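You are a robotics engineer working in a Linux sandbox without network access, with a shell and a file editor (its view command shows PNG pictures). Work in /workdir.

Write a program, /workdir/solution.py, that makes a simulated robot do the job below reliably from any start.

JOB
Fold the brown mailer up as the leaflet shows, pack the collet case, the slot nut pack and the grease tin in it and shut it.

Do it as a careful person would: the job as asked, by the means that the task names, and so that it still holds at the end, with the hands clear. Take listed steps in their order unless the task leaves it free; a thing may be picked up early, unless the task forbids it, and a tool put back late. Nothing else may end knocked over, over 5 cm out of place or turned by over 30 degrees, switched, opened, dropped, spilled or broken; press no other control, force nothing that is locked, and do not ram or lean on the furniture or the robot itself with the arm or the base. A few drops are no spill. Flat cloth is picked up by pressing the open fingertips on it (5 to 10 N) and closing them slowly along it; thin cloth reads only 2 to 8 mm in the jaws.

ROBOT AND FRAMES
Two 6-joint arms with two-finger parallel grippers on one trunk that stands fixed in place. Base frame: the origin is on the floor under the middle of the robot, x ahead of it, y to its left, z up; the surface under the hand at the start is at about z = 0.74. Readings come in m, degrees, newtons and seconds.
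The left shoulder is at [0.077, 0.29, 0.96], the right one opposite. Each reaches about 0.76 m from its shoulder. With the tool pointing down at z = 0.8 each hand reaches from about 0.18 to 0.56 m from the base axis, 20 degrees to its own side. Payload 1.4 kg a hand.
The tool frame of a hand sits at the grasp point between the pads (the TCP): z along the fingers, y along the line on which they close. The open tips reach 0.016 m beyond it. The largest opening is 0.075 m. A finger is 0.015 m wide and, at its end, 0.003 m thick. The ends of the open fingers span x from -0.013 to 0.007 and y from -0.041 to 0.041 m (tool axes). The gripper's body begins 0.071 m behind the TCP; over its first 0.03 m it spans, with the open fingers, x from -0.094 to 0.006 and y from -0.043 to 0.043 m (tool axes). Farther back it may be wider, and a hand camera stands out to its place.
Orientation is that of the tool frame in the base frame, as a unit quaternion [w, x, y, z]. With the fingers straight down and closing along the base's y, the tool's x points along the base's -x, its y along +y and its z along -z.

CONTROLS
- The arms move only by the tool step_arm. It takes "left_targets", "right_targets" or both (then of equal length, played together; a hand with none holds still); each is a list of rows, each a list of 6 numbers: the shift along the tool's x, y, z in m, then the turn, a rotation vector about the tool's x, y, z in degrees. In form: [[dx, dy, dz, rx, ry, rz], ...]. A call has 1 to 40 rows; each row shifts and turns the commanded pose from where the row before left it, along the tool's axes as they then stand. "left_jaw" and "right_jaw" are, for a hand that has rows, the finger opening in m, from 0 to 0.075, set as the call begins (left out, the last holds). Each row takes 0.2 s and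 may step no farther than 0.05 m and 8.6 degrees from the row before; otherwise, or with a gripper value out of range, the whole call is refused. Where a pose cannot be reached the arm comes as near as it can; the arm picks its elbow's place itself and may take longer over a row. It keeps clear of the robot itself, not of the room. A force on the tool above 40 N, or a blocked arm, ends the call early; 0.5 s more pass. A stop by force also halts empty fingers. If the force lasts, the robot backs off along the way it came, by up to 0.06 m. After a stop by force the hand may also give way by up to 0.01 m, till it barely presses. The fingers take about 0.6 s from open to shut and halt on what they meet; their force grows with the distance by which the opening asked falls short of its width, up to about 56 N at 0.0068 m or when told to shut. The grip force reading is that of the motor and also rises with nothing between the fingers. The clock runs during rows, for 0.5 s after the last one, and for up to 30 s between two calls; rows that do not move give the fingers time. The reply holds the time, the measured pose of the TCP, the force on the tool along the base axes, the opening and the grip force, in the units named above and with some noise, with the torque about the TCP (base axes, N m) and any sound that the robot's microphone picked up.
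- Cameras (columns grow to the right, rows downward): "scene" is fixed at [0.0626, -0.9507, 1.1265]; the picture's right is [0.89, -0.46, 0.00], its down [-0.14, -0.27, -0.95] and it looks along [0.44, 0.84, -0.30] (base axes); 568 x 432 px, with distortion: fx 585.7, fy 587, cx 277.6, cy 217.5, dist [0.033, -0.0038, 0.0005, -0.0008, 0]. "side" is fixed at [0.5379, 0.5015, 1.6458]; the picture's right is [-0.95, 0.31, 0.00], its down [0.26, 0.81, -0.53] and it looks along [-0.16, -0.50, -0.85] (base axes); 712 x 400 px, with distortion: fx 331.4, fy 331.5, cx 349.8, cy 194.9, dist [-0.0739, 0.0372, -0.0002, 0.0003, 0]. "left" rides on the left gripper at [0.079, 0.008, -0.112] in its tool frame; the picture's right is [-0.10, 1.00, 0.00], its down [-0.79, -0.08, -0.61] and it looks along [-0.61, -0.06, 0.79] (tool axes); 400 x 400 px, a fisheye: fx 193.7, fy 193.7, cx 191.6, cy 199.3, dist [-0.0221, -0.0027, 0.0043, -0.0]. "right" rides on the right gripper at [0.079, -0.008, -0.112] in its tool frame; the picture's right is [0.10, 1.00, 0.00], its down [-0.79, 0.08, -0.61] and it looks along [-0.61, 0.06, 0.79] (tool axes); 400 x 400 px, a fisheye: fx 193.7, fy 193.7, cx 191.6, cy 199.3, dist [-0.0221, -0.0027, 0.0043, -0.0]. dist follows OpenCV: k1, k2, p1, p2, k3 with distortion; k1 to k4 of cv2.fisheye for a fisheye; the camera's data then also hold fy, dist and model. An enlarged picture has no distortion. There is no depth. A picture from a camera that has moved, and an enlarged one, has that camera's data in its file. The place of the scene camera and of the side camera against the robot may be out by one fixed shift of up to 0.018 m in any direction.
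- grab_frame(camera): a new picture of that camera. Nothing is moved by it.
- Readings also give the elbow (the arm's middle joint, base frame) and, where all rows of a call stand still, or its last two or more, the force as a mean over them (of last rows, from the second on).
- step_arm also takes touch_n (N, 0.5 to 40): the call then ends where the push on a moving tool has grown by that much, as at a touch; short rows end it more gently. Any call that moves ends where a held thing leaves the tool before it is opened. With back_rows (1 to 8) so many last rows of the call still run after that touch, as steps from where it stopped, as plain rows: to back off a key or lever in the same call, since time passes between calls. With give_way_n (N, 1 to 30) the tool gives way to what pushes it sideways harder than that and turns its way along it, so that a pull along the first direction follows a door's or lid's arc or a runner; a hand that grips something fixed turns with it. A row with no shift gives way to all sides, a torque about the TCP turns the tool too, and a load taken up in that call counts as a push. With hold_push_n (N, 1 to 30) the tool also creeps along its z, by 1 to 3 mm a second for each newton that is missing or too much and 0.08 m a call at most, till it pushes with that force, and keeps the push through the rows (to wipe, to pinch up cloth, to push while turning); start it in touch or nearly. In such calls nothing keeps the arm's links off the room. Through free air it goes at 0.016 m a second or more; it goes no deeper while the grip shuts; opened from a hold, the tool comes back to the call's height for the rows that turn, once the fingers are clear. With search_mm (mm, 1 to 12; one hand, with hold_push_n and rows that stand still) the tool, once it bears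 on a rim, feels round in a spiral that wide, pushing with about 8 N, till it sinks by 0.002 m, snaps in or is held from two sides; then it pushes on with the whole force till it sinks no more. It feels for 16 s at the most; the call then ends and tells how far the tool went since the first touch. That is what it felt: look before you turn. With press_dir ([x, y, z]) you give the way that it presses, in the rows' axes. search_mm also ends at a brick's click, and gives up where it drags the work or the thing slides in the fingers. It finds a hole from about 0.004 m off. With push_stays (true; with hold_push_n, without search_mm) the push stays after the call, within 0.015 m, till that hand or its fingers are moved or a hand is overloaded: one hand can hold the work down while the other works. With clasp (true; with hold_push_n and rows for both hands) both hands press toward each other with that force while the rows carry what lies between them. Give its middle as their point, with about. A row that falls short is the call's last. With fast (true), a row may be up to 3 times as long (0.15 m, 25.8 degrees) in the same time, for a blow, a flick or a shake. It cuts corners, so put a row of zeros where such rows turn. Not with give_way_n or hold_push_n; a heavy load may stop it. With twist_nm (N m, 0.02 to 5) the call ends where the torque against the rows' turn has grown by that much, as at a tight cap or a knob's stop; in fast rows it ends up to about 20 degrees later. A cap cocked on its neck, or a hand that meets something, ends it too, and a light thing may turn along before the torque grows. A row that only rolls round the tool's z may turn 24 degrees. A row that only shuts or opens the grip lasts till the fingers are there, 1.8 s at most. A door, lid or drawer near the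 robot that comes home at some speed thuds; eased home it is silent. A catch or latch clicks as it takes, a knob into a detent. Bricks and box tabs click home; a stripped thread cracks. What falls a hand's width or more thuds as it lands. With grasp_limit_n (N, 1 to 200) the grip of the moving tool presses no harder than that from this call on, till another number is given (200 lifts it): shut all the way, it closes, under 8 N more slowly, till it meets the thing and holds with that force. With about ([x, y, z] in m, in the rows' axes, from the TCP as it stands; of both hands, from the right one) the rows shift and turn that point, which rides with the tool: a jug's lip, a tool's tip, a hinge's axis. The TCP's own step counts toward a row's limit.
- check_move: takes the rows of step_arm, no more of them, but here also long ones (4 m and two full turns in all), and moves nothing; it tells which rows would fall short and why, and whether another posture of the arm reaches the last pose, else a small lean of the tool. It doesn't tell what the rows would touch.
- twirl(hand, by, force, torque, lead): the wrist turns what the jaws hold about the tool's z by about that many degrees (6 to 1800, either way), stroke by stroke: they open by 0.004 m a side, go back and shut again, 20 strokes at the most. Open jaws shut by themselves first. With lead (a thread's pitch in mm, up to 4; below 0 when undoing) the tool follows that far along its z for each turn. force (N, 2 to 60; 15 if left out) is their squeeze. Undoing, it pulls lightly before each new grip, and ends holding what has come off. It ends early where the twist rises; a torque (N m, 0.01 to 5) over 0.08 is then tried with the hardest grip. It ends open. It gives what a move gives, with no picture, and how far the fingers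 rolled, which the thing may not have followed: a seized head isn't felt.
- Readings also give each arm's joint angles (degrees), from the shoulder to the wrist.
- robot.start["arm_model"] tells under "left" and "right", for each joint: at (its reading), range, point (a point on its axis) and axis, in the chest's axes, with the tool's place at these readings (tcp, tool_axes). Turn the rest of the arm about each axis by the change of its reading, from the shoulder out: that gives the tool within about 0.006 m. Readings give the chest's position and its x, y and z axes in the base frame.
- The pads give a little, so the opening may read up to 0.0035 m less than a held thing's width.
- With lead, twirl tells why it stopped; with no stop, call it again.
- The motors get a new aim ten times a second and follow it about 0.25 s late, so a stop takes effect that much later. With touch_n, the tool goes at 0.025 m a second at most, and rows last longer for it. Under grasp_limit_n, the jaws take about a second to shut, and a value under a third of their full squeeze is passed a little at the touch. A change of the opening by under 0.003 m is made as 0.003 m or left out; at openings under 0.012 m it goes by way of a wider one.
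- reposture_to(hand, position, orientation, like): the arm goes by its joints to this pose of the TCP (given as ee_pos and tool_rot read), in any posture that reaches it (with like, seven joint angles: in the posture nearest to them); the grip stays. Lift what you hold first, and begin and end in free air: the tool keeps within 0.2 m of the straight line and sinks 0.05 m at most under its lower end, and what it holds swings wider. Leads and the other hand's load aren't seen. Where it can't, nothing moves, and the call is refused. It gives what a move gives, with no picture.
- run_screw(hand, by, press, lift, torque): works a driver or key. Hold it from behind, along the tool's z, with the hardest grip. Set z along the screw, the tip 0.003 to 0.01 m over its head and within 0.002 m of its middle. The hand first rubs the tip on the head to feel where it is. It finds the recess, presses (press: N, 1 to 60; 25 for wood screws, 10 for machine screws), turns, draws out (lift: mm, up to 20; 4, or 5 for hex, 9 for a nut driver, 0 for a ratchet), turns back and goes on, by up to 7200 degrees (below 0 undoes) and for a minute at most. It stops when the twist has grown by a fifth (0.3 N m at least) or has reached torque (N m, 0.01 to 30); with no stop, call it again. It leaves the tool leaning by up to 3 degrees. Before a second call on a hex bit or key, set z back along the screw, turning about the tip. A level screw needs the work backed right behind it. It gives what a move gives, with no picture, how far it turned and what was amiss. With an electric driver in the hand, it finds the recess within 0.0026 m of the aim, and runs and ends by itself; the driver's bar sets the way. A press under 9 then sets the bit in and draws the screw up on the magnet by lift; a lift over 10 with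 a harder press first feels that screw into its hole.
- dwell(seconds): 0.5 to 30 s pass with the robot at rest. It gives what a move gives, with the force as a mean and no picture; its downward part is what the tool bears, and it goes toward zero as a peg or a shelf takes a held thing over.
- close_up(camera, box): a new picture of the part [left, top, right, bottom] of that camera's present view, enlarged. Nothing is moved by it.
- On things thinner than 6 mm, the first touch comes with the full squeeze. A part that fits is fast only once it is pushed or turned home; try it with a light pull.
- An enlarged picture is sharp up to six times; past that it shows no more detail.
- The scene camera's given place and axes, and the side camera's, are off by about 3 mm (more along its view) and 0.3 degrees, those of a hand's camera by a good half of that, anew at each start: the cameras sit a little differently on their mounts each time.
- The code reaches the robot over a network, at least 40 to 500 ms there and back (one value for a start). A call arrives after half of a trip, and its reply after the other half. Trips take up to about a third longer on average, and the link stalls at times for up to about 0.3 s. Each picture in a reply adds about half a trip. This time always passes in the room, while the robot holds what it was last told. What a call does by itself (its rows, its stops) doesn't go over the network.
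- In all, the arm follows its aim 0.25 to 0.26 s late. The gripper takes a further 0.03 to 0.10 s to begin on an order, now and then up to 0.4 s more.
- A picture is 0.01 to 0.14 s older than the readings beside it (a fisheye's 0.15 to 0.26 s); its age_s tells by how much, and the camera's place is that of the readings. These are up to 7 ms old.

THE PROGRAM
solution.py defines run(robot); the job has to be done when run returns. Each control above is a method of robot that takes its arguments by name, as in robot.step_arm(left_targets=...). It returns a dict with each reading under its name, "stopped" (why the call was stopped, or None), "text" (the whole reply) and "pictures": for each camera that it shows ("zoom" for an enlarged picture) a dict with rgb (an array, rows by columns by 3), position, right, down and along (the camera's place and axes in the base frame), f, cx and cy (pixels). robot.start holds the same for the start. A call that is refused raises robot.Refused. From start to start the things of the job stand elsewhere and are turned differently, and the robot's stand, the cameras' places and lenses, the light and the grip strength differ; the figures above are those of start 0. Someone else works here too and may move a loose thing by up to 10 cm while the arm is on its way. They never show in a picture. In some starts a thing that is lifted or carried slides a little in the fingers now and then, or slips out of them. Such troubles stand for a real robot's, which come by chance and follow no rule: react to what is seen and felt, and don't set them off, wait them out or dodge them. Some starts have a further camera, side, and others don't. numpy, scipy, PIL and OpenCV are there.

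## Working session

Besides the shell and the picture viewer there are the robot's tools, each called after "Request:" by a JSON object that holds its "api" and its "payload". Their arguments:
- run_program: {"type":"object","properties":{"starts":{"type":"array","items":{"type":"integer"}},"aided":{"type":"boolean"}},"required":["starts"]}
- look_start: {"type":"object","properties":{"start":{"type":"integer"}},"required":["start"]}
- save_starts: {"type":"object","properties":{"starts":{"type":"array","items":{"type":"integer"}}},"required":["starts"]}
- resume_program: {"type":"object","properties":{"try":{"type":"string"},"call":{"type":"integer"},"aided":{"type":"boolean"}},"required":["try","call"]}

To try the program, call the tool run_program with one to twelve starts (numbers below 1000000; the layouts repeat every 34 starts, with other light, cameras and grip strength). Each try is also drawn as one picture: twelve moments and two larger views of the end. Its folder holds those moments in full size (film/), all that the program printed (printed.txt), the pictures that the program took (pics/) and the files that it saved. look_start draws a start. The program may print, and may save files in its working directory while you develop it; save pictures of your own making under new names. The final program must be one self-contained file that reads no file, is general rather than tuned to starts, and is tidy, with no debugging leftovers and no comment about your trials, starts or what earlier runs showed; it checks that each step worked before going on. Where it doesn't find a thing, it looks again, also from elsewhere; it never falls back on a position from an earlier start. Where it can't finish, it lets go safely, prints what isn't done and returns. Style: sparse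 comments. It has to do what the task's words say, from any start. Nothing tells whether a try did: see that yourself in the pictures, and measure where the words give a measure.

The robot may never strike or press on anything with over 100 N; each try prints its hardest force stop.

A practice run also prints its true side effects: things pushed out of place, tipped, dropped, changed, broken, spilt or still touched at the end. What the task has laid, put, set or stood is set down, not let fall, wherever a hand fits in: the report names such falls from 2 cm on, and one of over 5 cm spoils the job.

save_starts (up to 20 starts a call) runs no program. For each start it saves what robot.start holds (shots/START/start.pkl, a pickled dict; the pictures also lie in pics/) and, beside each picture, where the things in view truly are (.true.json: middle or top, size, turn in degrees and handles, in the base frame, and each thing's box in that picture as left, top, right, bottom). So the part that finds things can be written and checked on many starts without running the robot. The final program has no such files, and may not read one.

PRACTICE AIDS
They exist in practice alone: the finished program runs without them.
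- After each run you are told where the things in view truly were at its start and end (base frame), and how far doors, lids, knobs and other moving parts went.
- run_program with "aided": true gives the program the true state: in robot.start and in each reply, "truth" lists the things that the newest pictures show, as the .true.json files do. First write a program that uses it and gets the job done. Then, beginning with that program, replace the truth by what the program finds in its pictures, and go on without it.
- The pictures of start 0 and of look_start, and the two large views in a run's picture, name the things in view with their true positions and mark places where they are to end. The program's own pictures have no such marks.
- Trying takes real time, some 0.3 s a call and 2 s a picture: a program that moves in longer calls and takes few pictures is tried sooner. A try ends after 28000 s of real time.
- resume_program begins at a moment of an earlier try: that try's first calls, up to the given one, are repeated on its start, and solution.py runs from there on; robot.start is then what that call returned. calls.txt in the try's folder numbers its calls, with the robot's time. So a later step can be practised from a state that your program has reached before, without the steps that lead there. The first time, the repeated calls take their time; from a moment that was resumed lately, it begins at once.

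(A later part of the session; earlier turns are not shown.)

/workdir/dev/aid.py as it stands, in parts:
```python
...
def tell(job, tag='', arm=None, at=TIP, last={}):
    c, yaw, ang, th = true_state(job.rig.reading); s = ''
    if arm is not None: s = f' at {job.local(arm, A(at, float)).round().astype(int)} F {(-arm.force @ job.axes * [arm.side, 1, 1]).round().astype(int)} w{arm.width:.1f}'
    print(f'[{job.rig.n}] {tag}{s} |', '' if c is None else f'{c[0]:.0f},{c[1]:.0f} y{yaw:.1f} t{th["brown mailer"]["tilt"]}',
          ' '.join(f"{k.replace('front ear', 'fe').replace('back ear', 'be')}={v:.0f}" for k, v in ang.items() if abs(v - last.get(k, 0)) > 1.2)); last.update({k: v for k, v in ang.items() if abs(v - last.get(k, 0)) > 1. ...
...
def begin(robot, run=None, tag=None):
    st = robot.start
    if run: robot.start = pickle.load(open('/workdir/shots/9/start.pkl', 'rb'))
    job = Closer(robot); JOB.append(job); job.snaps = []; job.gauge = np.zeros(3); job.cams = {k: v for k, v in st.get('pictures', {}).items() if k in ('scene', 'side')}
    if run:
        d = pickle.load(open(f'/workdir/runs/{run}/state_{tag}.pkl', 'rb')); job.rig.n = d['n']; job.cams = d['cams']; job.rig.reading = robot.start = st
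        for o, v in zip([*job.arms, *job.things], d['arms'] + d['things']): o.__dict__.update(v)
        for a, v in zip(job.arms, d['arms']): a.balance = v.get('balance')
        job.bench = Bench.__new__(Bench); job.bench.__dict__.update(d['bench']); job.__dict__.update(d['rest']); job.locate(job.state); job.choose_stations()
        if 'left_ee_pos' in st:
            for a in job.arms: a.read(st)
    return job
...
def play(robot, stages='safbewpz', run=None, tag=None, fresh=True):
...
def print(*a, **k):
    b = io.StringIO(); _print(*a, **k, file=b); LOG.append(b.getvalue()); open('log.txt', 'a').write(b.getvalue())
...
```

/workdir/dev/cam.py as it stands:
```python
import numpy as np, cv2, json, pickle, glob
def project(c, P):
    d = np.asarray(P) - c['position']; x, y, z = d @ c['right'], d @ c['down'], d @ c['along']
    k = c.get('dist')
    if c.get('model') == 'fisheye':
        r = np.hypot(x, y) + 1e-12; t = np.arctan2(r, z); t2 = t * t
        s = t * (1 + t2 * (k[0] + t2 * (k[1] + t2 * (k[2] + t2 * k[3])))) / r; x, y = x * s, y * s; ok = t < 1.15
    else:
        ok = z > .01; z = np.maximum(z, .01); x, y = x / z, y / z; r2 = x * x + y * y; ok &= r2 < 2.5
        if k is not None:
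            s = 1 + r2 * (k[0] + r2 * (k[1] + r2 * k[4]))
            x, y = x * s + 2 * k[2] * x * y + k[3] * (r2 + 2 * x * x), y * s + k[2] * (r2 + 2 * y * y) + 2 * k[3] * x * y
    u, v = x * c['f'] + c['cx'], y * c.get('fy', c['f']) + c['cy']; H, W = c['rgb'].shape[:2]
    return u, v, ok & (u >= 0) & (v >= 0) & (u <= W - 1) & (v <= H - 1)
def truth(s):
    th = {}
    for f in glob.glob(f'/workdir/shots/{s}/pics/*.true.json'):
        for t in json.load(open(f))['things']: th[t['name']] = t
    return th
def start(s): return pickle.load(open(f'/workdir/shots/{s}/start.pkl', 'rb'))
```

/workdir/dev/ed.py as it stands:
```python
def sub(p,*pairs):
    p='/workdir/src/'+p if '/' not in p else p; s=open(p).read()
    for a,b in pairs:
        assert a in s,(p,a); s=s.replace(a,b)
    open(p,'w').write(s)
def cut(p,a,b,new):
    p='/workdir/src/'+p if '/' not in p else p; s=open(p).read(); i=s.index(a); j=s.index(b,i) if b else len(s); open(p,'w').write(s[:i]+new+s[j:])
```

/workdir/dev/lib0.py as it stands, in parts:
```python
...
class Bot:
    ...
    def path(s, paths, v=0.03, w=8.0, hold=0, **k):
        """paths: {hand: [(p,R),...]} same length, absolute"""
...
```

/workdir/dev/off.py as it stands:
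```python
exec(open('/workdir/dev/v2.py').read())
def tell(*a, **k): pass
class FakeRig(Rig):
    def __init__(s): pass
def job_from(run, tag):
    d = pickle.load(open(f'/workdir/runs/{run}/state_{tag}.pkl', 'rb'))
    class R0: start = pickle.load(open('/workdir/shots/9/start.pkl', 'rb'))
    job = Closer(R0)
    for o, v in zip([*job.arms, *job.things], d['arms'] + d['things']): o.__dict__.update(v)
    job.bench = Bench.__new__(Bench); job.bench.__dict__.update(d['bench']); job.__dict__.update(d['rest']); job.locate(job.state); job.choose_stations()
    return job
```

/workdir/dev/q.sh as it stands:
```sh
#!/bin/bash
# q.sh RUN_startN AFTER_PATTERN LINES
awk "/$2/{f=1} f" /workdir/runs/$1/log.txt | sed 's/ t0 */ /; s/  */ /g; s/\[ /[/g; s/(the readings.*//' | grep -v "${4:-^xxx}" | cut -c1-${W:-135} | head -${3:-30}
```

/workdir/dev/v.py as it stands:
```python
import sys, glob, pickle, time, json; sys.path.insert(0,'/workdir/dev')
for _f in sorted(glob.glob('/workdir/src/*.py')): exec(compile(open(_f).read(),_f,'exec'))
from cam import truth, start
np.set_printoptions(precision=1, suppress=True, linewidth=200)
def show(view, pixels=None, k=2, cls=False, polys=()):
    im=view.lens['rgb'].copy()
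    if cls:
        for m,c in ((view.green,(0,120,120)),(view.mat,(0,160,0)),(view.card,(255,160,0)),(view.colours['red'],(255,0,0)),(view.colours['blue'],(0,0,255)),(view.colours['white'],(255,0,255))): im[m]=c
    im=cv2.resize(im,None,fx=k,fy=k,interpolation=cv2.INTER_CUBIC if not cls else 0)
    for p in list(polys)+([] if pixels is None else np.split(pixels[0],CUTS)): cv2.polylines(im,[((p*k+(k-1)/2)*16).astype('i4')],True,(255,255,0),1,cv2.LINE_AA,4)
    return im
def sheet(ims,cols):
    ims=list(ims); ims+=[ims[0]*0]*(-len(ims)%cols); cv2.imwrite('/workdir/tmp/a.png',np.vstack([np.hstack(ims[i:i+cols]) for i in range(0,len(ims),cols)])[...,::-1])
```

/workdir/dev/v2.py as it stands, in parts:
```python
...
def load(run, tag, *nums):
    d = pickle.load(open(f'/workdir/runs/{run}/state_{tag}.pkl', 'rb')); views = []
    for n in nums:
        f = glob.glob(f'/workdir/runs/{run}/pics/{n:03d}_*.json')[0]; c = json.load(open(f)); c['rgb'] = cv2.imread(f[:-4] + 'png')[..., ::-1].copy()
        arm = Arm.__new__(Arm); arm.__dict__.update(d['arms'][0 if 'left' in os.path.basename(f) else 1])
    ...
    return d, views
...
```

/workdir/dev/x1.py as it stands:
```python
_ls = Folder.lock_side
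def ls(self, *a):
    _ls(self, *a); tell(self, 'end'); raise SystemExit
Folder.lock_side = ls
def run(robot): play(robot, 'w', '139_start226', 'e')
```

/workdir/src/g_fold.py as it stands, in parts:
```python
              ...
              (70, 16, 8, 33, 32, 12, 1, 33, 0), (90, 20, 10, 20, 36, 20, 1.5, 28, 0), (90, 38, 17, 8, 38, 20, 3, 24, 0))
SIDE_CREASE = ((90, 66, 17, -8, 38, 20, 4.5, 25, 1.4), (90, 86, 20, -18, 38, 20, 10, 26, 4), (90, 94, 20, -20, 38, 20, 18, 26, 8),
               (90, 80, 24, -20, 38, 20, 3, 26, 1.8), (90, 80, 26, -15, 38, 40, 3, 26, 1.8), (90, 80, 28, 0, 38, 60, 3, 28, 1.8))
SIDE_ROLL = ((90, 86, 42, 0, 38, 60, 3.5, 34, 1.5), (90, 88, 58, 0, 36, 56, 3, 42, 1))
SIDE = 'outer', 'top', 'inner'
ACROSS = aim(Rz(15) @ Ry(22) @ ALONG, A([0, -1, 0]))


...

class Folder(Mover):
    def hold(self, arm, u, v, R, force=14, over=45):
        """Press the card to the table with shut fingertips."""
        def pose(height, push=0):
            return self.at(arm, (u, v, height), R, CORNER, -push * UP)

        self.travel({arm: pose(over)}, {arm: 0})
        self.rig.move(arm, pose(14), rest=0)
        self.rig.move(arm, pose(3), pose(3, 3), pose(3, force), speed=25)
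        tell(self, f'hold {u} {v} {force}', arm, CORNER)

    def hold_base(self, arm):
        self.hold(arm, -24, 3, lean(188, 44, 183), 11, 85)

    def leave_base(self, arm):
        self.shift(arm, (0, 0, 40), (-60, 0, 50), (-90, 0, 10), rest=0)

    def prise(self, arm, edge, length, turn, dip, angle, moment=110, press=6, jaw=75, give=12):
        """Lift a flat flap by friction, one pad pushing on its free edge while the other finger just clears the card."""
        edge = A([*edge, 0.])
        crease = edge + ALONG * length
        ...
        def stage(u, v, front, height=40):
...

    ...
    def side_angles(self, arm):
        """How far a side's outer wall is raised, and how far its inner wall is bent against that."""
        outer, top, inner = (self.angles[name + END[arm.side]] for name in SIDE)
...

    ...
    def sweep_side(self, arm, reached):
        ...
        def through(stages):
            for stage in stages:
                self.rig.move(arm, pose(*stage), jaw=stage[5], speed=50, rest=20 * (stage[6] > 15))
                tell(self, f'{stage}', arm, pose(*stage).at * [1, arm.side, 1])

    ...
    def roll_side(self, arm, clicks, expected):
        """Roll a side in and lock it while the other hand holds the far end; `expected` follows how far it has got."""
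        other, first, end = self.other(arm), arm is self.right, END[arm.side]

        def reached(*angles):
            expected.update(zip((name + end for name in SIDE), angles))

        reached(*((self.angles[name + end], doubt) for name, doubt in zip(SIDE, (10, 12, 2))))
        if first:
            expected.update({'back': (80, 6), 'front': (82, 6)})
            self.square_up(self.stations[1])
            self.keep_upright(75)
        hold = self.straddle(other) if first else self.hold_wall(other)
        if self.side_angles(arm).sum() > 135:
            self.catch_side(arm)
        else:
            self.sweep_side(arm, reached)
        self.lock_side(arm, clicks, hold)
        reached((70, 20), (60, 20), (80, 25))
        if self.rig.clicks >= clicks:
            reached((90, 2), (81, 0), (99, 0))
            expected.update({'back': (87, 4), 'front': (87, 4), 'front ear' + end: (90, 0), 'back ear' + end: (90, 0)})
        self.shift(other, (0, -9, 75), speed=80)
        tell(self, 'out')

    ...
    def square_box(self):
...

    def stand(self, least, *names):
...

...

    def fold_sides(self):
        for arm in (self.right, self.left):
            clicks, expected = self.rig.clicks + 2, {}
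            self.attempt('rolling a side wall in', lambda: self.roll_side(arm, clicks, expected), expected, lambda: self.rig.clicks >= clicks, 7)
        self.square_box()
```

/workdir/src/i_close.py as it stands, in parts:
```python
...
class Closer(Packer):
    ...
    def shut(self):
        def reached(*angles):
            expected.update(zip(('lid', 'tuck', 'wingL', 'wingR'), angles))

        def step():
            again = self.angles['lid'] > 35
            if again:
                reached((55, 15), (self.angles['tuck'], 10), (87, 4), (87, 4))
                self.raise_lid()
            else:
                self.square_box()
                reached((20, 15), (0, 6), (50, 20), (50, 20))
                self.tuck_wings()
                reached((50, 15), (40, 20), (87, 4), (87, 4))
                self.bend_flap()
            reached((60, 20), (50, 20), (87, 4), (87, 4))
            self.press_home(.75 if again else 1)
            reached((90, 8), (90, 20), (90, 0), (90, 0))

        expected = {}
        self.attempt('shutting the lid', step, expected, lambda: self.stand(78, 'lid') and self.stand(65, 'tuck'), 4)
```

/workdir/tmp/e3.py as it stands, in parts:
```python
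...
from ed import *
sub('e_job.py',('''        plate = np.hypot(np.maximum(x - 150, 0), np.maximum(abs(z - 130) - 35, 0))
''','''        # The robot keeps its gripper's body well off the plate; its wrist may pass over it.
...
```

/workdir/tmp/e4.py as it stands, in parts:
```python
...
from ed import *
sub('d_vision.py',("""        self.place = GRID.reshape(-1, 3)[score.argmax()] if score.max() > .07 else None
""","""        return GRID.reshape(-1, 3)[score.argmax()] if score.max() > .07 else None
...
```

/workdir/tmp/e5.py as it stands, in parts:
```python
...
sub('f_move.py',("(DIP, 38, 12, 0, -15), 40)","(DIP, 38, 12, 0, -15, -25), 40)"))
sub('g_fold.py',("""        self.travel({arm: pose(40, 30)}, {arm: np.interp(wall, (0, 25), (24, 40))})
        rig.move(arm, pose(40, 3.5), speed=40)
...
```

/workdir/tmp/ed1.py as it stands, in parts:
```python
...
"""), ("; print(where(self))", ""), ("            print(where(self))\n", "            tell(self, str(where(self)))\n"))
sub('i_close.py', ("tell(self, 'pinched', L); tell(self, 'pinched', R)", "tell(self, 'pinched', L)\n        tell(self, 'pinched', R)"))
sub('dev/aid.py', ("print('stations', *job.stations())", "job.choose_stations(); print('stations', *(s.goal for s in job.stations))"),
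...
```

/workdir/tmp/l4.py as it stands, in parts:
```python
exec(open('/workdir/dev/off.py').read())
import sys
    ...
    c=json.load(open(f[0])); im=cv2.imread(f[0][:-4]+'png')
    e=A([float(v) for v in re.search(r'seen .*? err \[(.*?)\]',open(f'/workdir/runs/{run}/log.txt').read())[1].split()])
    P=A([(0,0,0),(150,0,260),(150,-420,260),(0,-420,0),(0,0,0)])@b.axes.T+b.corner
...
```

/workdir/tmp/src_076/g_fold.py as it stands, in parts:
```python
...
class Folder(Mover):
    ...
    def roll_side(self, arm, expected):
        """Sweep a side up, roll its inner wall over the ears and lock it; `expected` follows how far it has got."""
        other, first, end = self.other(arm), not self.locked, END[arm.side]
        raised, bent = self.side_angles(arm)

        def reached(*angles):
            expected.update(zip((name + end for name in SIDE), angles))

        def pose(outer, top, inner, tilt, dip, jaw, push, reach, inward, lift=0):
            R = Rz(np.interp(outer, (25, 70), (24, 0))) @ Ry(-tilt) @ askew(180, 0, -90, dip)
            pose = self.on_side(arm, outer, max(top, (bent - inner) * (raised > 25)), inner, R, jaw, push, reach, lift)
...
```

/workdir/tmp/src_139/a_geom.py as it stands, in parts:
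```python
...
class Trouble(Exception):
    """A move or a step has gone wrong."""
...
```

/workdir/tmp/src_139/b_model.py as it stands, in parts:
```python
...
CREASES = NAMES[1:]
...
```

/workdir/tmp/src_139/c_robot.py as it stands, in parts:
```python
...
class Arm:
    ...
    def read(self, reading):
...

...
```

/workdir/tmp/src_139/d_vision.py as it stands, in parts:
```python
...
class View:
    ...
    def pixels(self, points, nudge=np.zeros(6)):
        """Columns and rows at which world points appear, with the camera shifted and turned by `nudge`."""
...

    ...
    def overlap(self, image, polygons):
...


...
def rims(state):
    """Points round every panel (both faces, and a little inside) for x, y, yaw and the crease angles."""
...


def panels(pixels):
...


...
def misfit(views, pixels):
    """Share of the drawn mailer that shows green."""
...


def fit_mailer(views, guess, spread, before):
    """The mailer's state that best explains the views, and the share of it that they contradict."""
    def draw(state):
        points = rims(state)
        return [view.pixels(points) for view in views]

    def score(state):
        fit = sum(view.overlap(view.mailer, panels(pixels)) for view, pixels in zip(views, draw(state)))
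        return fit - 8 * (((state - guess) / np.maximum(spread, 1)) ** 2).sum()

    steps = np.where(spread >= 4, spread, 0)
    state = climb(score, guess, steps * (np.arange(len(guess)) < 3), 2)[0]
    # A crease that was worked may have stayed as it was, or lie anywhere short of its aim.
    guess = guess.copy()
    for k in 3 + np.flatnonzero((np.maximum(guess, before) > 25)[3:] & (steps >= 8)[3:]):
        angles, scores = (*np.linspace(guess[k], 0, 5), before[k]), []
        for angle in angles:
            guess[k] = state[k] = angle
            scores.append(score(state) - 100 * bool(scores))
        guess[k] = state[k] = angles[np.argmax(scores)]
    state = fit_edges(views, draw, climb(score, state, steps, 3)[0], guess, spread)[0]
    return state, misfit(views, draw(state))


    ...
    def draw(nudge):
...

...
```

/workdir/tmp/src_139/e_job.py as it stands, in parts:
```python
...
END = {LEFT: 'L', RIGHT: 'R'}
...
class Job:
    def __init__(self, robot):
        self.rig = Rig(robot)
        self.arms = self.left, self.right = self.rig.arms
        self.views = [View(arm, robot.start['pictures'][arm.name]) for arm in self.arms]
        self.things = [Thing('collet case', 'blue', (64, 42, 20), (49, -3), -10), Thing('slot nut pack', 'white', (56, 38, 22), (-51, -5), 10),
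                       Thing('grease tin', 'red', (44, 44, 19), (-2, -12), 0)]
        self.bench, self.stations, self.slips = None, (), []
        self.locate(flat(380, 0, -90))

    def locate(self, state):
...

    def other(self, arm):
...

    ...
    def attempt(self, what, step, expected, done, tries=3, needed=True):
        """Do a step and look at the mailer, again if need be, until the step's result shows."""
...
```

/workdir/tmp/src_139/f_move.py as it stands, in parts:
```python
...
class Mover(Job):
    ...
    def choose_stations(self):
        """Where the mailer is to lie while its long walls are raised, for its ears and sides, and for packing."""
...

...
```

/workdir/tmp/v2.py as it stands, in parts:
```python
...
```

Request:
{"api": "resume_program", "payload": {"try": "139_start226", "call": 205, "aided": true}}

```text
start 226: the program ran to its end; ended at 656 s after 86 calls; force stops 0; side effects: mailer is still touched; mailer left side is still touched; picture: runs/141_start226/film.png
truly, at the start (base frame, m): brown mailer middle [0.352, 0.064, 0.741], turned -93.0 degrees; collet case middle [0.297, -0.332, 0.75], turned 36.0 degrees; brown mailer inside top [0.356, 0.064, 0.743], turned -93.0 degrees; slot nut pack middle [0.28, -0.158, 0.751], turned -6.0 degrees; grease tin middle [0.47, 0.343, 0.749], turned 100.0 degrees; brown mailer right inner wall middle [0.344, -0.115, 0.741], turned to 0.0 degrees (shut 90.0, open 0.0); brown mailer right wall top middle [0.345, -0.085, 0.741], turned to 0.0 degrees (shut 90.0, open 0.0); brown mailer right outer wall middle [0.347, -0.056, 0.741], turned to -0.0 degrees (shut 90.0, open 0.0); brown mailer right back ear middle [0.426, -0.053, 0.741], turned to 0.0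 degrees (shut 90.0, open 0.0); leaflet middle [0.52, -0.313, 0.873], turned -111.0 degrees; brown mailer right front ear middle [0.268, -0.046, 0.741], turned to -0.0 degrees (shut 90.0, open 0.0); brown mailer left front ear middle [0.278, 0.181, 0.741], turned to -0.0 degrees (shut 90.0, open 0.0); brown mailer right lid wing middle [0.508, -0.044, 0.741], turned to 0.0 degrees (shut 90.0, open 0.0); brown mailer left outer wall middle [0.357, 0.184, 0.741], turned to -0.0 degrees (shut 90.0, open 0.0); brown mailer left wall top middle [0.359, 0.214, 0.741], turned to 0.0 degrees (shut 90.0, open 0.0); brown mailer front wall middle [0.272, 0.068, 0.741], turned to 0.0 degrees (shut 90.0, open 0.0)
truly, at the end (base frame, m): brown mailer middle [0.371, 0.097, 0.741], turned -91.0 degrees; collet case middle [0.297, -0.332, 0.75], turned 36.0 degrees; brown mailer inside top [0.375, 0.096, 0.743], turned -91.0 degrees; slot nut pack middle [0.262, -0.214, 0.751], turned 70.0 degrees; grease tin middle [0.526, 0.382, 0.749], turned 100.0 degrees; brown mailer left front ear middle [0.341, 0.188, 0.768], turned to 86.6 degrees (shut 90.0, open 0.0); brown mailer left outer wall middle [0.374, 0.216, 0.741], turned to -0.0 degrees (shut 90.0, open 0.0); brown mailer right wall top middle [0.37, 0.006, 0.796], turned to 70.9 degrees (shut 90.0, open 0.0); brown mailer left back ear middle [0.406, 0.19, 0.768], turned to 79.4 degrees (shut 90.0, open 0.0); brown mailer left wall top middle [0.375, 0.246, 0.742], turned to 0.5 degrees (shut 90.0, open 0.0); brown mailer right inner wall middle [0.37, 0.01, 0.771], turned to 107.9 degrees (shut 90.0, open 0.0); brown mailer right outer wall middle [0.369, 0.003, 0.768], turned to 89.8 degrees (shut 90.0, open 0.0); brown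 mailer right front ear middle [0.337, 0.007, 0.768], turned to 89.5 degrees (shut 90.0, open 0.0); brown mailer right back ear middle [0.402, 0.006, 0.768], turned to 89.5 degrees (shut 90.0, open 0.0); brown mailer right lid wing middle [0.431, -0.006, 0.848], turned to 1.0 degrees (shut 90.0, open 0.0); brown mailer left inner wall middle [0.375, 0.276, 0.742], turned to 0.0 degrees (shut 90.0, open 0.0)
truly, parts that move: brown mailer right inner wall turns from 90 (shut) to 0 (open) degrees: 0 at the start, 0 to 120 on the way, 107.9 at the end; brown mailer right wall top turns from 90 (shut) to 0 (open) degrees: 0 at the start, 0 to 79.7 on the way, 70.9 at the end; brown mailer right outer wall turns from 90 (shut) to 0 (open) degrees: -0 at the start, -0 to 90.7 on the way, 89.8 at the end; brown mailer right back ear turns from 90 (shut) to 0 (open) degrees: 0 at the start, 0 to 99.2 on the way, 89.5 at the end; brown mailer right front ear turns from 90 (shut) to 0 (open) degrees: -0 at the start, -0 to 92.7 on the way, 89.5 at the end; brown mailer left front ear turns from 90 (shut) to 0 (open) degrees: -0 at the start, -0 to 86.8 on the way, 86.6 at the end; brown mailer right lid wing turns from 90 (shut) to 0 (open) degrees: 0 at the start, 0 to 1.2 on the way, 1 at the end; brown mailer left outer wall turns from 90 (shut) to 0 (open) degrees: -0 at the start, -0.5 to 2.8 on the way, -0 at the end
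[287] wring 11 at [-93   3  18] F [ 10   3 -15] w11.9 | 371,96 y-91.4 t0 topR=80 innerR=101
[291] end | 371,97 y-91.4 t0 front=85 back=85 topR=71 innerR=108
too many stops
```

```bash
cd /workdir; dev/q.sh $(ls runs | tail -1) scooped 45
```

```text
[239] scooped | 372,98 y-90.7 outerR=17
[240] (8, 0, 0, 54, 9, 0, 0, 70, 0) at [-222 -5 15] F [1 -1 -1] w0.0 | 372,98 y-90.7 
[241] (8, 0, 0, 54, 9, 0, 0, 33, 0) at [-185 -3 11] F [1 1 0] w0.0 | 372,98 y-90.7 
[242] (25, 5, 5, 54, 12, 0, 0.5, 33, 0) at [-174 -2 46] F [0 0 2] w0.0 | 372,98 y-90.7 outerR=25 topR=16
[243] (45, 10, 6, 48, 22, 0, 1, 33, 0) at [-152 -2 75] F [0 0 2] w0.0 | 372,98 y-90.8 outerR=42 topR=21 innerR=6
[244] (70, 16, 8, 33, 32, 12, 1, 33, 0) at [-112 -2 93] F [0 -1 1] w11.9 | 372,98 y-90.7 back=77 beR=82 outerR=66 topR=27 innerR=9
[245] (90, 20, 10, 20, 36, 20, 1.5, 28, 0) at [-76 -3 88] F [3 1 0] w19.9 | 372,98 y-90.7 feR=90 beR=91 outerR=90
[246] (90, 38, 17, 8, 38, 20, 3, 24, 0) at [-67 -3 77] F [2 1 -1] w19.8 | 372,98 y-90.7 feR=92 beR=94 topR=43 innerR=15
[247] (90, 66, 17, -8, 38, 20, 4.5, 25, 1.4) at [-60 -3 61] F [2 0 -3] w19.8 | 372,98 y-90.7 beR=98 topR=65 innerR=24
 [248] text: right hand short: row 2 (row 2: the arm would meet the other arm; short by 0.011 m and 4.0 degrees) / the right forearm le
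[249] (90, 86, 42, 0, 38, 60, 3.5, 34, 1.5) at [-55 -3 37] F [-3 0 -2] w59.9 | 372,98 y-90.7 feR=89 beR=93 innerR=62
[250] (90, 88, 58, 0, 36, 56, 3, 42, 1) at [-59 -1 25] F [0 1 -3] w55.9 | 372,98 y-90.7 beR=89 outerR=88 topR=61 innerR=81
[254] wring -16 at [-90 0 20] F [0 1 -16] w16.1 | 372,98 y-90.7 back=79 outerR=89 topR=58 innerR=111
[255] wring -8 at [-92 1 19] F [-2 0 -14] w10.6 | 372,98 y-90.7 topR=62 innerR=115
[256] wring -3 at [-92 1 18] F [0 1 -14] w8.6 | 372,98 y-90.7 back=81 innerR=117
[257] wring 2 at [-91 0 18] F [3 2 -15] w8.6 | 372,98 y-90.7 beR=90
[258] wring 7 at [-91 0 18] F [7 4 -15] w10.0 | 372,98 y-90.7 topR=65 innerR=115
[259] wring 11 at [-91 0 18] F [11 5 -16] w12.1 | 372,98 y-90.7 topR=67 innerR=113
[264] wring -8 at [-92 1 19] F [-6 -5 -9] w10.9 | 372,97 y-91.0 topR=59 innerR=118
[265] wring -3 at [-92 1 19] F [0 1 -15] w8.6 | 372,97 y-90.9 topR=66 innerR=114
[266] wring 2 at [-92 1 19] F [6 3 -14] w8.6 | 372,97 y-90.9 
[267] wring 7 at [-92 1 19] F [9 3 -17] w9.8 | 372,97 y-90.9 topR=70 innerR=110
[268] wring 11 at [-92 1 18] F [10 4 -15] w12.1 | 372,97 y-90.9 topR=74 innerR=106
[273] wring -8 at [-92 2 19] F [-7 -5 -11] w11.0 | 372,96 y-91.2 topR=63 innerR=115
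[274] wring -3 at [-92 2 19] F [-1 -1 -14] w8.6 | 371,96 y-91.0 topR=69 innerR=111
[275] wring 2 at [-93 2 19] F [5 3 -15] w8.6 | 371,96 y-91.0 topR=71 innerR=109
[276] wring 7 at [-92 2 19] F [9 4 -15] w10.0 | 371,96 y-91.0 back=83 topR=74 innerR=106
[277] wring 11 at [-93 2 19] F [10 3 -15] w12.2 | 371,96 y-91.4 topR=78 innerR=102
[282] wring -16 at [-92 3 20] F [-3 -1 -16] w15.4 | 371,96 y-91.4 topR=68 innerR=104
[283] wring -8 at [-92 3 19] F [0 1 -15] w11.8 | 371,96 y-91.4 topR=71
[284] wring -3 at [-93 3 18] F [-1 0 -14] w8.6 | 371,96 y-91.4 innerR=109
[285] wring 2 at [-93 3 18] F [3 2 -15] w8.6 | 371,96 y-91.2 innerR=108
[286] wring 7 at [-93 3 18] F [8 4 -15] w10.0 | 371,96 y-91.2 topR=76 innerR=104
 [287] text: heard: click, click
[287] wring 11 at [-93 3 18] F [10 3 -15] w11.9 | 371,96 y-91.4 topR=80 innerR=101
[291] end | 371,97 y-91.4 front=85 back=85 topR=71 innerR=108
too many stops
```

```bash
cd /workdir; for d in 138_start170 138_start174 138_start180 138_start183 139_start205 139_start211; do echo "-- $d"; awk '/saved e/,/wall held/' runs/$d/log.txt | grep -v near | grep -B2 -A3 click | sed 's/ t0 */ /; s/  */ /g; s/\[ /[/g' | cut -c1-120; done; awk '/wall held/,/saved p/' runs/139_start205/log.txt | grep -v near | grep -A8 click | cut -c1-160
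```

```text
-- 138_start170
[249] wring 2 at [-90 -1 17] F [4 3 -15] w8.7 | 381,39 y-83.8 feR=90 topR=72 innerR=108
[250] wring 7 at [-91 -1 18] F [7 3 -16] w9.6 | 381,39 y-83.8 topR=76 innerR=105
 [251] text: heard: click, click
[251] wring 11 at [-91 -1 17] F [9 3 -17] w11.7 | 381,39 y-83.8 topR=80 innerR=101
[259] out | 381,39 y-83.6 front=88 back=88 topR=73 innerR=106
[266] seen [385.6 23.8 -86.3] err [4.6 -15.2 -2.8] beL=78/85 topR=73/81 innerR=106/99
-- 138_start174
[329] wring 2 at [-93 -1 13] F [3 2 -13] w8.4 | 389,86 y-93.1 topR=72
[330] wring 7 at [-93 0 13] F [8 4 -14] w9.6 | 389,86 y-93.1 topR=75 innerR=105
 [331] text: heard: click, click
[331] wring 11 at [-93 -1 13] F [11 5 -14] w11.5 | 389,86 y-93.3 topR=80 innerR=101
[339] out | 389,87 y-93.1 front=88 back=88 topR=74 innerR=106
[348] seen [377.1 90.5 -92.5] err [-11.9 3.5 0.5] beL=82/77 topR=74/81 innerR=106/99
-- 138_start180
[292] wring 11 at [-93 2 20] F [9 5 -16] w11.0 | 389,29 y-88.3 topR=79 innerR=101
[297] wring -8 at [-94 0 19] F [-6 -5 -11] w11.5 | 389,28 y-88.5 outerL=-1 topR=77 innerR=102
 [298] text: heard: click, click
[298] wring -3 at [-96 1 18] F [0 3 -16] w9.0 | 389,28 y-88.5 topR=81 innerR=100
[306] out | 389,28 y-88.5 front=88 back=88 outerL=-0 topR=80
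[315] seen [386.3 30.3 -87.4] err [-2.7 2.3 1.1] 
-- 138_start183
[291] wring -3 at [-94 6 22] F [0 2 -14] w9.0 | 396,12 y-87.9 topR=75 innerR=105
[292] wring 2 at [-92 5 23] F [3 4 -15] w8.6 | 396,12 y-87.9 topR=76
 [293] text: heard: click, click
[293] wring 7 at [-92 5 22] F [7 3 -15] w9.4 | 396,12 y-87.9 back=83 topR=79 innerR=101
[301] out | 396,12 y-87.9 front=88 back=88 topR=78
[308] seen [395.1 23.4 -85.6] err [-0.9 11.4 2. ] beL=82/73 topR=78/81
-- 139_start205
[233] wring 2 at [-89 2 19] F [4 2 -14] w8.4 | 378,80 y-88.1 back=83 topR=72 innerR=108
[234] wring 7 at [-89 2 19] F [7 4 -14] w9.6 | 378,80 y-88.1 topR=75 innerR=105
 [235] text: heard: click, click
[235] wring 11 at [-90 2 18] F [9 4 -16] w11.5 | 378,80 y-88.1 topR=79 innerR=101
[243] out | 378,80 y-88.1 front=88 back=88 topR=72 innerR=106
[249] seen [371.2 82.1 -87.7] err [-6.8 2.1 0.4] feL=85/76 topR=72/81
-- 139_start211
[282] wring 2 at [-92 2 20] F [4 1 -14] w8.7 | 387,94 y-91.6 topR=72 innerR=108
[283] wring 7 at [-92 2 20] F [9 5 -13] w10.2 | 387,94 y-91.6 topR=76 innerR=104
 [284] text: heard: click, click
[284] wring 11 at [-92 2 20] F [9 6 -16] w12.1 | 387,94 y-91.6 topR=80 innerR=100
[292] out | 387,94 y-91.6 front=88 back=88 topR=72 innerR=107
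[299] seen [374.4 105.7 -90.1] err [-12.6 11.7 1.5] beL=82/86 topR=72/81 innerR=107/99
  [299] text: heard: click, click
[299] wring 11 at [-91   2  21] F [  9   4 -19] w11.0 | 379,79 y-88.2 t0 topL=81 innerL=99
[307] out | 379,79 y-88.2 t0 topL=78 innerL=101
[315] seen [371.4  81.4 -87.7] err [-7.6  2.4  0.5] back=89/85 lid=1/6 outerR=90/93 topR=72/81
[331] seen [ 348.8 -136.   -76.6] err [-5.2  3.   0.1] feR=86/90 beR=86/90 outerR=50/92 topR=43/81 innerR=66/99
  [338] stopped: stopped in row 5 (right hand): the force on the tool passed its limit at 52 N (the readings are from after the
squaring the box up: stopped in row 5 (right hand): the force on the tool passed its limit at 52 N (the readings are from after the stop); the commanded pose is
[350] seen [ 349.4 -167.3  -77.8] err [-5.6  2.7  0.6] feR=85/90 beR=85/89 outerR=47/92 topR=42/81 innerR=67/99
== saved w at call 350 t=727
```

```bash
cd /workdir; python3 - <<'E'
import sys; sys.path.insert(0,'dev')
from ed import *
cut('g_fold.py','SIDE_CREASE =','SIDE_ROLL =','''SIDE_CREASE = ((90, 66, 17, -6, 38, 20, 4.5, 25, 1.4), (90, 84, 12, -6, 38, 20, 10, 26, 2), (90, 92, 6, -6, 38, 20, 17, 26, 3),
               (90, 80, 22, -6, 38, 20, 3, 26, 1.8), (90, 80, 24, -6, 38, 40, 3, 26, 1.8), (90, 80, 28, 0, 38, 60, 3, 28, 1.8))
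''')
E
dev/b.sh dev/x1.py
```

```text
ok
```

Request:
{"api": "resume_program", "payload": {"try": "139_start226", "call": 205, "aided": true}}

```text
start 226: the program ran to its end; ended at 627 s after 69 calls; force stops 0; side effects: mailer is still touched; mailer left side is still touched; picture: runs/142_start226/film.png
truly, at the start (base frame, m): brown mailer middle [0.352, 0.064, 0.741], turned -93.0 degrees; collet case middle [0.297, -0.332, 0.75], turned 36.0 degrees; brown mailer inside top [0.356, 0.064, 0.743], turned -93.0 degrees; slot nut pack middle [0.28, -0.158, 0.751], turned -6.0 degrees; grease tin middle [0.47, 0.343, 0.749], turned 100.0 degrees; brown mailer right inner wall middle [0.344, -0.115, 0.741], turned to 0.0 degrees (shut 90.0, open 0.0); brown mailer right wall top middle [0.345, -0.085, 0.741], turned to 0.0 degrees (shut 90.0, open 0.0); brown mailer right outer wall middle [0.347, -0.056, 0.741], turned to -0.0 degrees (shut 90.0, open 0.0); brown mailer right back ear middle [0.426, -0.053, 0.741], turned to 0.0 degrees (shut 90.0, open 0.0); leaflet middle [0.52, -0.313, 0.873], turned -111.0 degrees; brown mailer right front ear middle [0.268, -0.046, 0.741], turned to -0.0 degrees (shut 90.0, open 0.0); brown mailer left front ear middle [0.278, 0.181, 0.741], turned to -0.0 degrees (shut 90.0, open 0.0); brown mailer right lid wing middle [0.508, -0.044, 0.741], turned to 0.0 degrees (shut 90.0, open 0.0); brown mailer left outer wall middle [0.357, 0.184, 0.741], turned to -0.0 degrees (shut 90.0, open 0.0); brown mailer left wall top middle [0.359, 0.214, 0.741], turned to 0.0 degrees (shut 90.0, open 0.0); brown mailer front wall middle [0.272, 0.068, 0.741], turned to 0.0 degrees (shut 90.0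, open 0.0)
truly, at the end (base frame, m): brown mailer middle [0.373, 0.098, 0.741], turned -91.0 degrees; collet case middle [0.297, -0.332, 0.75], turned 36.0 degrees; brown mailer inside top [0.377, 0.098, 0.743], turned -91.0 degrees; slot nut pack middle [0.262, -0.214, 0.751], turned 70.0 degrees; grease tin middle [0.526, 0.382, 0.749], turned 100.0 degrees; brown mailer left front ear middle [0.343, 0.19, 0.768], turned to 86.6 degrees (shut 90.0, open 0.0); brown mailer left outer wall middle [0.375, 0.218, 0.741], turned to -0.0 degrees (shut 90.0, open 0.0); brown mailer right wall top middle [0.371, 0.008, 0.796], turned to 72.6 degrees (shut 90.0, open 0.0); brown mailer left back ear middle [0.406, 0.192, 0.768], turned to 79.4 degrees (shut 90.0, open 0.0); brown mailer right inner wall middle [0.371, 0.012, 0.771], turned to 106.3 degrees (shut 90.0, open 0.0); brown mailer left wall top middle [0.375, 0.248, 0.742], turned to 0.3 degrees (shut 90.0, open 0.0); brown mailer right outer wall middle [0.371, 0.005, 0.768], turned to 89.7 degrees (shut 90.0, open 0.0); brown mailer right front ear middle [0.339, 0.008, 0.768], turned to 89.5 degrees (shut 90.0, open 0.0); brown mailer right lid wing middle [0.428, -0.004, 0.848], turned to 1.0 degrees (shut 90.0, open 0.0); brown mailer right back ear middle [0.402, 0.007, 0.768], turned to 89.5 degrees (shut 90.0, open 0.0); brown mailer left inner wall middle [0.376, 0.277, 0.742], turned to -0.1 degrees (shut 90.0, open 0.0)
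truly, parts that move: brown mailer right inner wall turns from 90 (shut) to 0 (open) degrees: 0 at the start, 0 to 111 on the way, 106.3 at the end; brown mailer right wall top turns from 90 (shut) to 0 (open) degrees: 0 at the start, 0 to 79.7 on the way, 72.6 at the end; brown mailer right outer wall turns from 90 (shut) to 0 (open) degrees: -0 at the start, -0 to 90.9 on the way, 89.7 at the end; brown mailer right back ear turns from 90 (shut) to 0 (open) degrees: 0 at the start, 0 to 101.5 on the way, 89.5 at the end; brown mailer right front ear turns from 90 (shut) to 0 (open) degrees: -0 at the start, -0 to 94.3 on the way, 89.5 at the end; brown mailer left front ear turns from 90 (shut) to 0 (open) degrees: -0 at the start, -0 to 86.8 on the way, 86.6 at the end; brown mailer right lid wing turns from 90 (shut) to 0 (open) degrees: 0 at the start, 0 to 1.2 on the way, 1 at the end; brown mailer left outer wall turns from 90 (shut) to 0 (open) degrees: -0 at the start, -0.2 to 2.8 on the way, -0 at the end
[270] wring 11 at [-92   1  18] F [  9   4 -16] w12.1 | 372,98 y-91.0 t0 topR=80 innerR=101
[274] end | 373,98 y-90.9 t0 front=88 back=88 topR=73 innerR=106
too many stops
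```

```bash
cd /workdir; dev/q.sh $(ls runs | tail -1) '90, 38' 45
```

```text
[244] (90, 38, 17, 8, 38, 20, 3, 24, 0) at [-69 -3 77] F [2 0 -2] w19.8 | 373,98 y-90.9 feR=92 beR=94 outerR=91 topR=42 innerR=15
[245] (90, 66, 17, -6, 38, 20, 4.5, 25, 1.4) at [-61 -4 61] F [2 -1 -4] w19.7 | 373,98 y-90.9 beR=98 topR=63 innerR=26
[246] (90, 84, 12, -6, 38, 20, 10, 26, 2) at [-61 -5 56] F [2 1 -9] w19.9 | 373,98 y-90.9 beR=100 topR=69 innerR=28
[247] (90, 92, 6, -6, 38, 20, 17, 26, 3) at [-61 -6 54] F [0 0 -18] w20.0 | 373,98 y-90.9 back=78 feR=94 beR=101 topR=73 innerR=24
[248] (90, 80, 22, -6, 38, 20, 3, 26, 1.8) at [-61 -3 57] F [3 2 -7] w20.0 | 373,98 y-90.9 
[249] (90, 80, 24, -6, 38, 40, 3, 26, 1.8) at [-52 -3 56] F [-2 0 -3] w40.0 | 373,98 y-90.9 feR=89 beR=97 outerR=89 topR=74
[250] (90, 80, 28, 0, 38, 60, 3, 28, 1.8) at [-48 -2 53] F [-1 -1 -1] w60.0 | 373,98 y-90.9 beR=94 outerR=88 innerR=27
[251] (90, 86, 42, 0, 38, 60, 3.5, 34, 1.5) at [-55 -4 37] F [-2 -2 -3] w60.1 | 373,98 y-90.9 beR=89 topR=70 innerR=56
[252] (90, 88, 58, 0, 36, 56, 3, 42, 1) at [-59 -4 21] F [1 1 -3] w56.2 | 373,98 y-90.9 topR=67 innerR=78
[256] wring -16 at [-90 -1 18] F [-1 1 -15] w16.2 | 373,98 y-90.9 back=80 outerR=89 innerR=103
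[257] wring -8 at [-92 0 17] F [-3 0 -14] w10.8 | 373,98 y-90.9 topR=70 innerR=108
[258] wring -3 at [-92 0 16] F [-1 0 -14] w8.6 | 373,98 y-90.9 innerR=110
[259] wring 2 at [-91 -1 16] F [3 3 -14] w8.6 | 373,98 y-90.9 back=82 beR=90 outerR=90
[260] wring 7 at [-91 -1 16] F [8 3 -13] w9.7 | 373,98 y-90.9 topR=74 innerR=106
[261] wring 11 at [-92 -1 16] F [10 5 -14] w12.4 | 372,98 y-91.0 topR=78 innerR=103
[266] wring -8 at [-91 1 19] F [-6 -4 -11] w11.3 | 373,98 y-90.9 topR=70 innerR=108
[267] wring -3 at [-91 2 19] F [-1 0 -15] w8.9 | 372,98 y-91.0 innerR=110
[268] wring 2 at [-91 1 19] F [3 2 -15] w8.8 | 372,98 y-91.0 topR=72 innerR=108
[269] wring 7 at [-91 1 19] F [7 3 -16] w10.1 | 372,98 y-91.0 topR=76 innerR=104
 [270] text: heard: click, click
[270] wring 11 at [-92 1 18] F [9 4 -16] w12.1 | 372,98 y-91.0 topR=80 innerR=101
[274] end | 373,98 y-90.9 front=88 back=88 topR=73 innerR=106
too many stops
```

```bash
cd /workdir; cat dev/v2.py; ls runs/140_start226/pics | head -12; ls runs/139_start205/pics | tr '\n' ' ' | sed 's/[0-9]*_[a-z]*.json//g; s/[0-9]*_[a-z]*.true//g' | cut -c1-1500
```

```text
exec(open('/workdir/dev/v.py').read())
import os
def load(run, tag, *nums):
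    d = pickle.load(open(f'/workdir/runs/{run}/state_{tag}.pkl', 'rb')); views = []
    for n in nums:
        f = glob.glob(f'/workdir/runs/{run}/pics/{n:03d}_*.json')[0]; c = json.load(open(f)); c['rgb'] = cv2.imread(f[:-4] + 'png')[..., ::-1].copy()
        arm = Arm.__new__(Arm); arm.__dict__.update(d['arms'][0 if 'left' in os.path.basename(f) else 1])
        R = np.c_[c['right'], c['down'], c['along']] @ arm.mount[1].T; p = A(c['position']) * 1000 - TABLE - R @ arm.mount[0]
        arm.q = inverse(arm.side, p, R); arm.way = np.zeros(6); arm.__dict__.setdefault('balance', None); views.append(View(arm, c))
    return d, views
def last(run, k=4):
    return sorted({int(os.path.basename(f)[:3]) for f in glob.glob(f'/workdir/runs/{run}/pics/*.json')})[-k:]
246_right.json
246_right.png
252_left.json
252_left.png
253_right.json
253_right.png
261_left.json
261_left.png
262_right.json
262_right.png
343_left.json
343_left.png
 000_left.png  000_right.png  000_scene.png  000_side.png  004_left.png  006_left.png  009_left.png  011_left.png  014_left.png  016_left.png  019_left.png  021_left.png  024_left.png  028_right.png  030_right.png  033_right.png  035_right.png  038_right.png  040_right.png  043_right.png  046_right.png  050_left.png  051_right.png  070_left.png  071_right.png  075_left.png  090_left.png  093_left.png  094_right.png  124_left.png  125_right.png  165_left.png  166_right.png  177_left.png  178_right.png  199_left.png  200_right.png  221_left.png  222_right.png  229_left.png  230_right.png  292_left.png  293_right.png  362_left.png  363_right.png  378_left.png  379_right.png  398_left.png  399_right.png  402_right.png  405_right.png  416_right.png  423_right.png  435_right.png  444_left.png  445_right.png  448_right.png  451_right.png  460_right.png  469_left.png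  470_right.png  474_right.png  486_right.png  494_left.png  495_right.png  500_right.png  512_right.png  520_left.png  521_right.png  524_right.png  536_right.png  544_left.png  545_right.png  548_right.png  558_right.png  565_right.png  575_right.png  583_left.png  584_right.png  587_right.png  596_right.png  605_left.png  606_right.png 
```

```bash
cd /workdir; cat dev/v.py | head -20; head -3 runs/139_start205/calls.txt; grep -n "grab" runs/139_start205/calls.txt | sed -n '30,36p'; cat > tmp/sp.py <<'E'
exec(open('/workdir/dev/off.py').read())
import re,sys
def pairs(run):
    fs = sorted((int(os.path.basename(f)[:3]), os.path.basename(f)[4]) for f in glob.glob(f'/workdir/runs/{run}/pics/*.png') if 'left' in f or 'right' in f)
    return [a[0] for a, b in zip(fs, fs[1:]) if a[1] == 'l' and b == (a[0] + 1, 'r')]
def score(views, state):
    pts = rims(state); return sum(v.overlap(v.mailer, panels(v.pixels(pts))) for v in views)
for run in sorted(os.path.basename(f) for p in sys.argv[1:] for f in glob.glob(f'/workdir/runs/{p}*')):
    if not os.path.exists(f'/workdir/runs/{run}/state_w.pkl'): continue
    L = open(f'/workdir/runs/{run}/log.txt').read().split('== saved w')[0]
    k = len(re.findall(r'\] seen ', L)); P = pairs(run)
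    d, views = load(run, 'w', P[k - 1], P[k - 1] + 1); st = d['rest']['state']; out = f'{run} {P[k-1]} mis {misfit(views, [v.pixels(rims(st)) for v in views]):.3f}'
    for e in 'RL':
        s2 = st.copy(); s2[[3 + CREASES.index(n + e) for n in SIDE]] = 52, 44, 70
        sp = np.r_[8, 8, 4, np.zeros(len(CREASES))]
        a, b = (fit_mailer(views, s, sp, s)[0] for s in (st, s2))
        out += f' | {e} {score(views, s2) - score(views, st):.0f} refit {score(views, b) - score(views, a):.0f}'
    print(out)
E
python3 tmp/sp.py 139 138
```

```text
import sys, glob, pickle, time, json; sys.path.insert(0,'/workdir/dev')
for _f in sorted(glob.glob('/workdir/src/*.py')): exec(compile(open(_f).read(),_f,'exec'))
from cam import truth, start
np.set_printoptions(precision=1, suppress=True, linewidth=200)
def show(view, pixels=None, k=2, cls=False, polys=()):
    im=view.lens['rgb'].copy()
    if cls:
        for m,c in ((view.green,(0,120,120)),(view.mat,(0,160,0)),(view.card,(255,160,0)),(view.colours['red'],(255,0,0)),(view.colours['blue'],(0,0,255)),(view.colours['white'],(255,0,255))): im[m]=c
    im=cv2.resize(im,None,fx=k,fy=k,interpolation=cv2.INTER_CUBIC if not cls else 0)
    for p in list(polys)+([] if pixels is None else np.split(pixels[0],CUTS)): cv2.polylines(im,[((p*k+(k-1)/2)*16).astype('i4')],True,(255,255,0),1,cv2.LINE_AA,4)
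    return im
def sheet(ims,cols):
    ims=list(ims); ims+=[ims[0]*0]*(-len(ims)%cols); cv2.imwrite('/workdir/tmp/a.png',np.vstack([np.hstack(ims[i:i+cols]) for i in range(0,len(ims),cols)])[...,::-1])
1 3.1 s step_arm
2 5.5 s step_arm
3 5.6 s grab_frame
144:144 295.2 s grab_frame
145:145 295.4 s grab_frame
163:163 358.5 s grab_frame
164:164 358.6 s grab_frame
182:182 424.0 s grab_frame
183:183 424.2 s grab_frame
189:189 440.9 s grab_frame
138_start170 369 mis 0.004 | R -624 refit -633 | L -565 refit -559
138_start173 354 mis 0.005 | R -606 refit -665 | L -557 refit -550
138_start174 479 mis 0.005 | R -539 refit -535 | L -580 refit -561
138_start178 708 mis 0.300 | R -586 refit -604 | L -573 refit -612
138_start179 397 mis 0.003 | R -614 refit -645 | L -528 refit -520
138_start180 419 mis 0.002 | R -633 refit -625 | L -568 refit -544
138_start181 438 mis 0.007 | R -582 refit -630 | L -521 refit -507
138_start182 403 mis 0.001 | R -622 refit -652 | L -555 refit -567
138_start183 436 mis 0.005 | R -596 refit -548 | L -539 refit -496
138_start184 375 mis 0.004 | R -614 refit -646 | L -597 refit -599
138_start185 358 mis 0.003 | R -609 refit -608 | L -579 refit -556
138_start186 414 mis 0.004 | R -603 refit -620 | L -589 refit -582
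139_start205 398 mis 0.000 | R 1462 refit 1474 | L -663 refit -656
139_start206 465 mis 0.006 | R 244 refit 308 | L -605 refit -431
139_start208 564 mis 0.004 | R -582 refit -546 | L -596 refit -600
139_start209 385 mis 0.004 | R -599 refit -600 | L -576 refit -576
139_start210 374 mis 0.001 | R -597 refit -599 | L -577 refit -564
139_start211 424 mis 0.003 | R -625 refit -637 | L -642 refit -634
139_start226 445 mis 0.002 | R 307 refit 315 | L -531 refit -498
139_start227 535 mis 0.002 | R -605 refit -617 | L -570 refit -559
139_start229 397 mis 0.002 | R -571 refit -572 | L -598 refit -598
139_start232 493 mis 0.001 | R -598 refit -600 | L -564 refit -559
139_start235 449 mis 0.006 | R -557 refit -614 | L -555 refit -556
```

```bash
cd /workdir; python3 - <<'E'
import sys; sys.path.insert(0,'dev')
from ed import *
sub('d_vision.py',('''def fit_mailer(views, guess, spread, before):''','''def agreement(views, state):
    """Card-coloured less green pixels within the mailer as drawn."""
    points = rims(state)
    return sum(view.overlap(view.mailer, panels(view.pixels(points))) for view in views)


def fit_mailer(views, guess, spread, before):'''),
('''        fit = sum(view.overlap(view.mailer, panels(pixels)) for view, pixels in zip(views, draw(state)))
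        return fit - 8 *''','''        return agreement(views, state) - 8 *'''))
sub('e_job.py',("self.bench, self.stations, self.slips = None, (), []","self.bench, self.stations, self.slips, self.locked = None, (), [], set()"))
sub('g_fold.py',("SIDE = 'outer', 'top', 'inner'\n","SIDE = 'outer', 'top', 'inner'\nSPRUNG = 52, 44, 70\n"),
('''class Folder(Mover):
''','''class Folder(Mover):
    def inspect(self, changed=None):
        """Also notice a locked side that has sprung open."""
        super().inspect(changed)
        for arm in list(self.locked):
            state = self.state.copy()
            state[[3 + CREASES.index(name + END[arm.side]) for name in SIDE]] = SPRUNG
            if agreement(self.views, state) > agreement(self.views, self.state):
                print('a side wall has sprung open')
                self.locked.remove(arm)
                self.locate(state)

'''),
("rest=20 * (stage[6] > 15))\n                tell(","rest=30 * (stage[6] > 15))\n            tell("),
("other, first, end = self.other(arm), arm is self.right, END[arm.side]","other, first, end = self.other(arm), not self.locked, END[arm.side]"),
("""            reached((90, 2), (81, 0), (99, 0))
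""","""            self.locked.add(arm)
            reached((90, 2), (81, 0), (99, 0))
"""))
cut('g_fold.py','    def fold_sides(self',None,'''    def fold_sides(self):
        for _ in range(4):
            for arm in (self.right, self.left):
                clicks, expected = self.rig.clicks + 2, {}
                self.attempt('rolling a side wall in', lambda: self.roll_side(arm, clicks, expected), expected,
                             lambda: arm in self.locked or self.rig.clicks >= clicks, 7)
                if arm not in self.locked:
                    break
            if len(self.locked) == 2:
                self.square_box()
            if len(self.locked) == 2:
                return
        raise Trouble('the side walls do not stay locked')
''')
sub('i_close.py',("lambda: self.stand(78, 'lid') and self.stand(65, 'tuck'), 4)\n","""lambda: self.stand(78, 'lid') and self.stand(65, 'tuck'), 4)
        if len(self.locked) < 2:
            raise Trouble('a side wall is no longer locked')
"""))
sub('/workdir/dev/aid.py',("job.locate(job.state); job.choose_stations()\n","job.locate(job.state); job.choose_stations()\n        job.locked = {a for a in job.arms if job.side_angles(a).sum() > 255}\n"))
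E
cat > dev/x1.py <<'E'
def run(robot): play(robot, 'w', '139_start226', 'e')
E
dev/b.sh dev/x1.py
```

```text
ok
```

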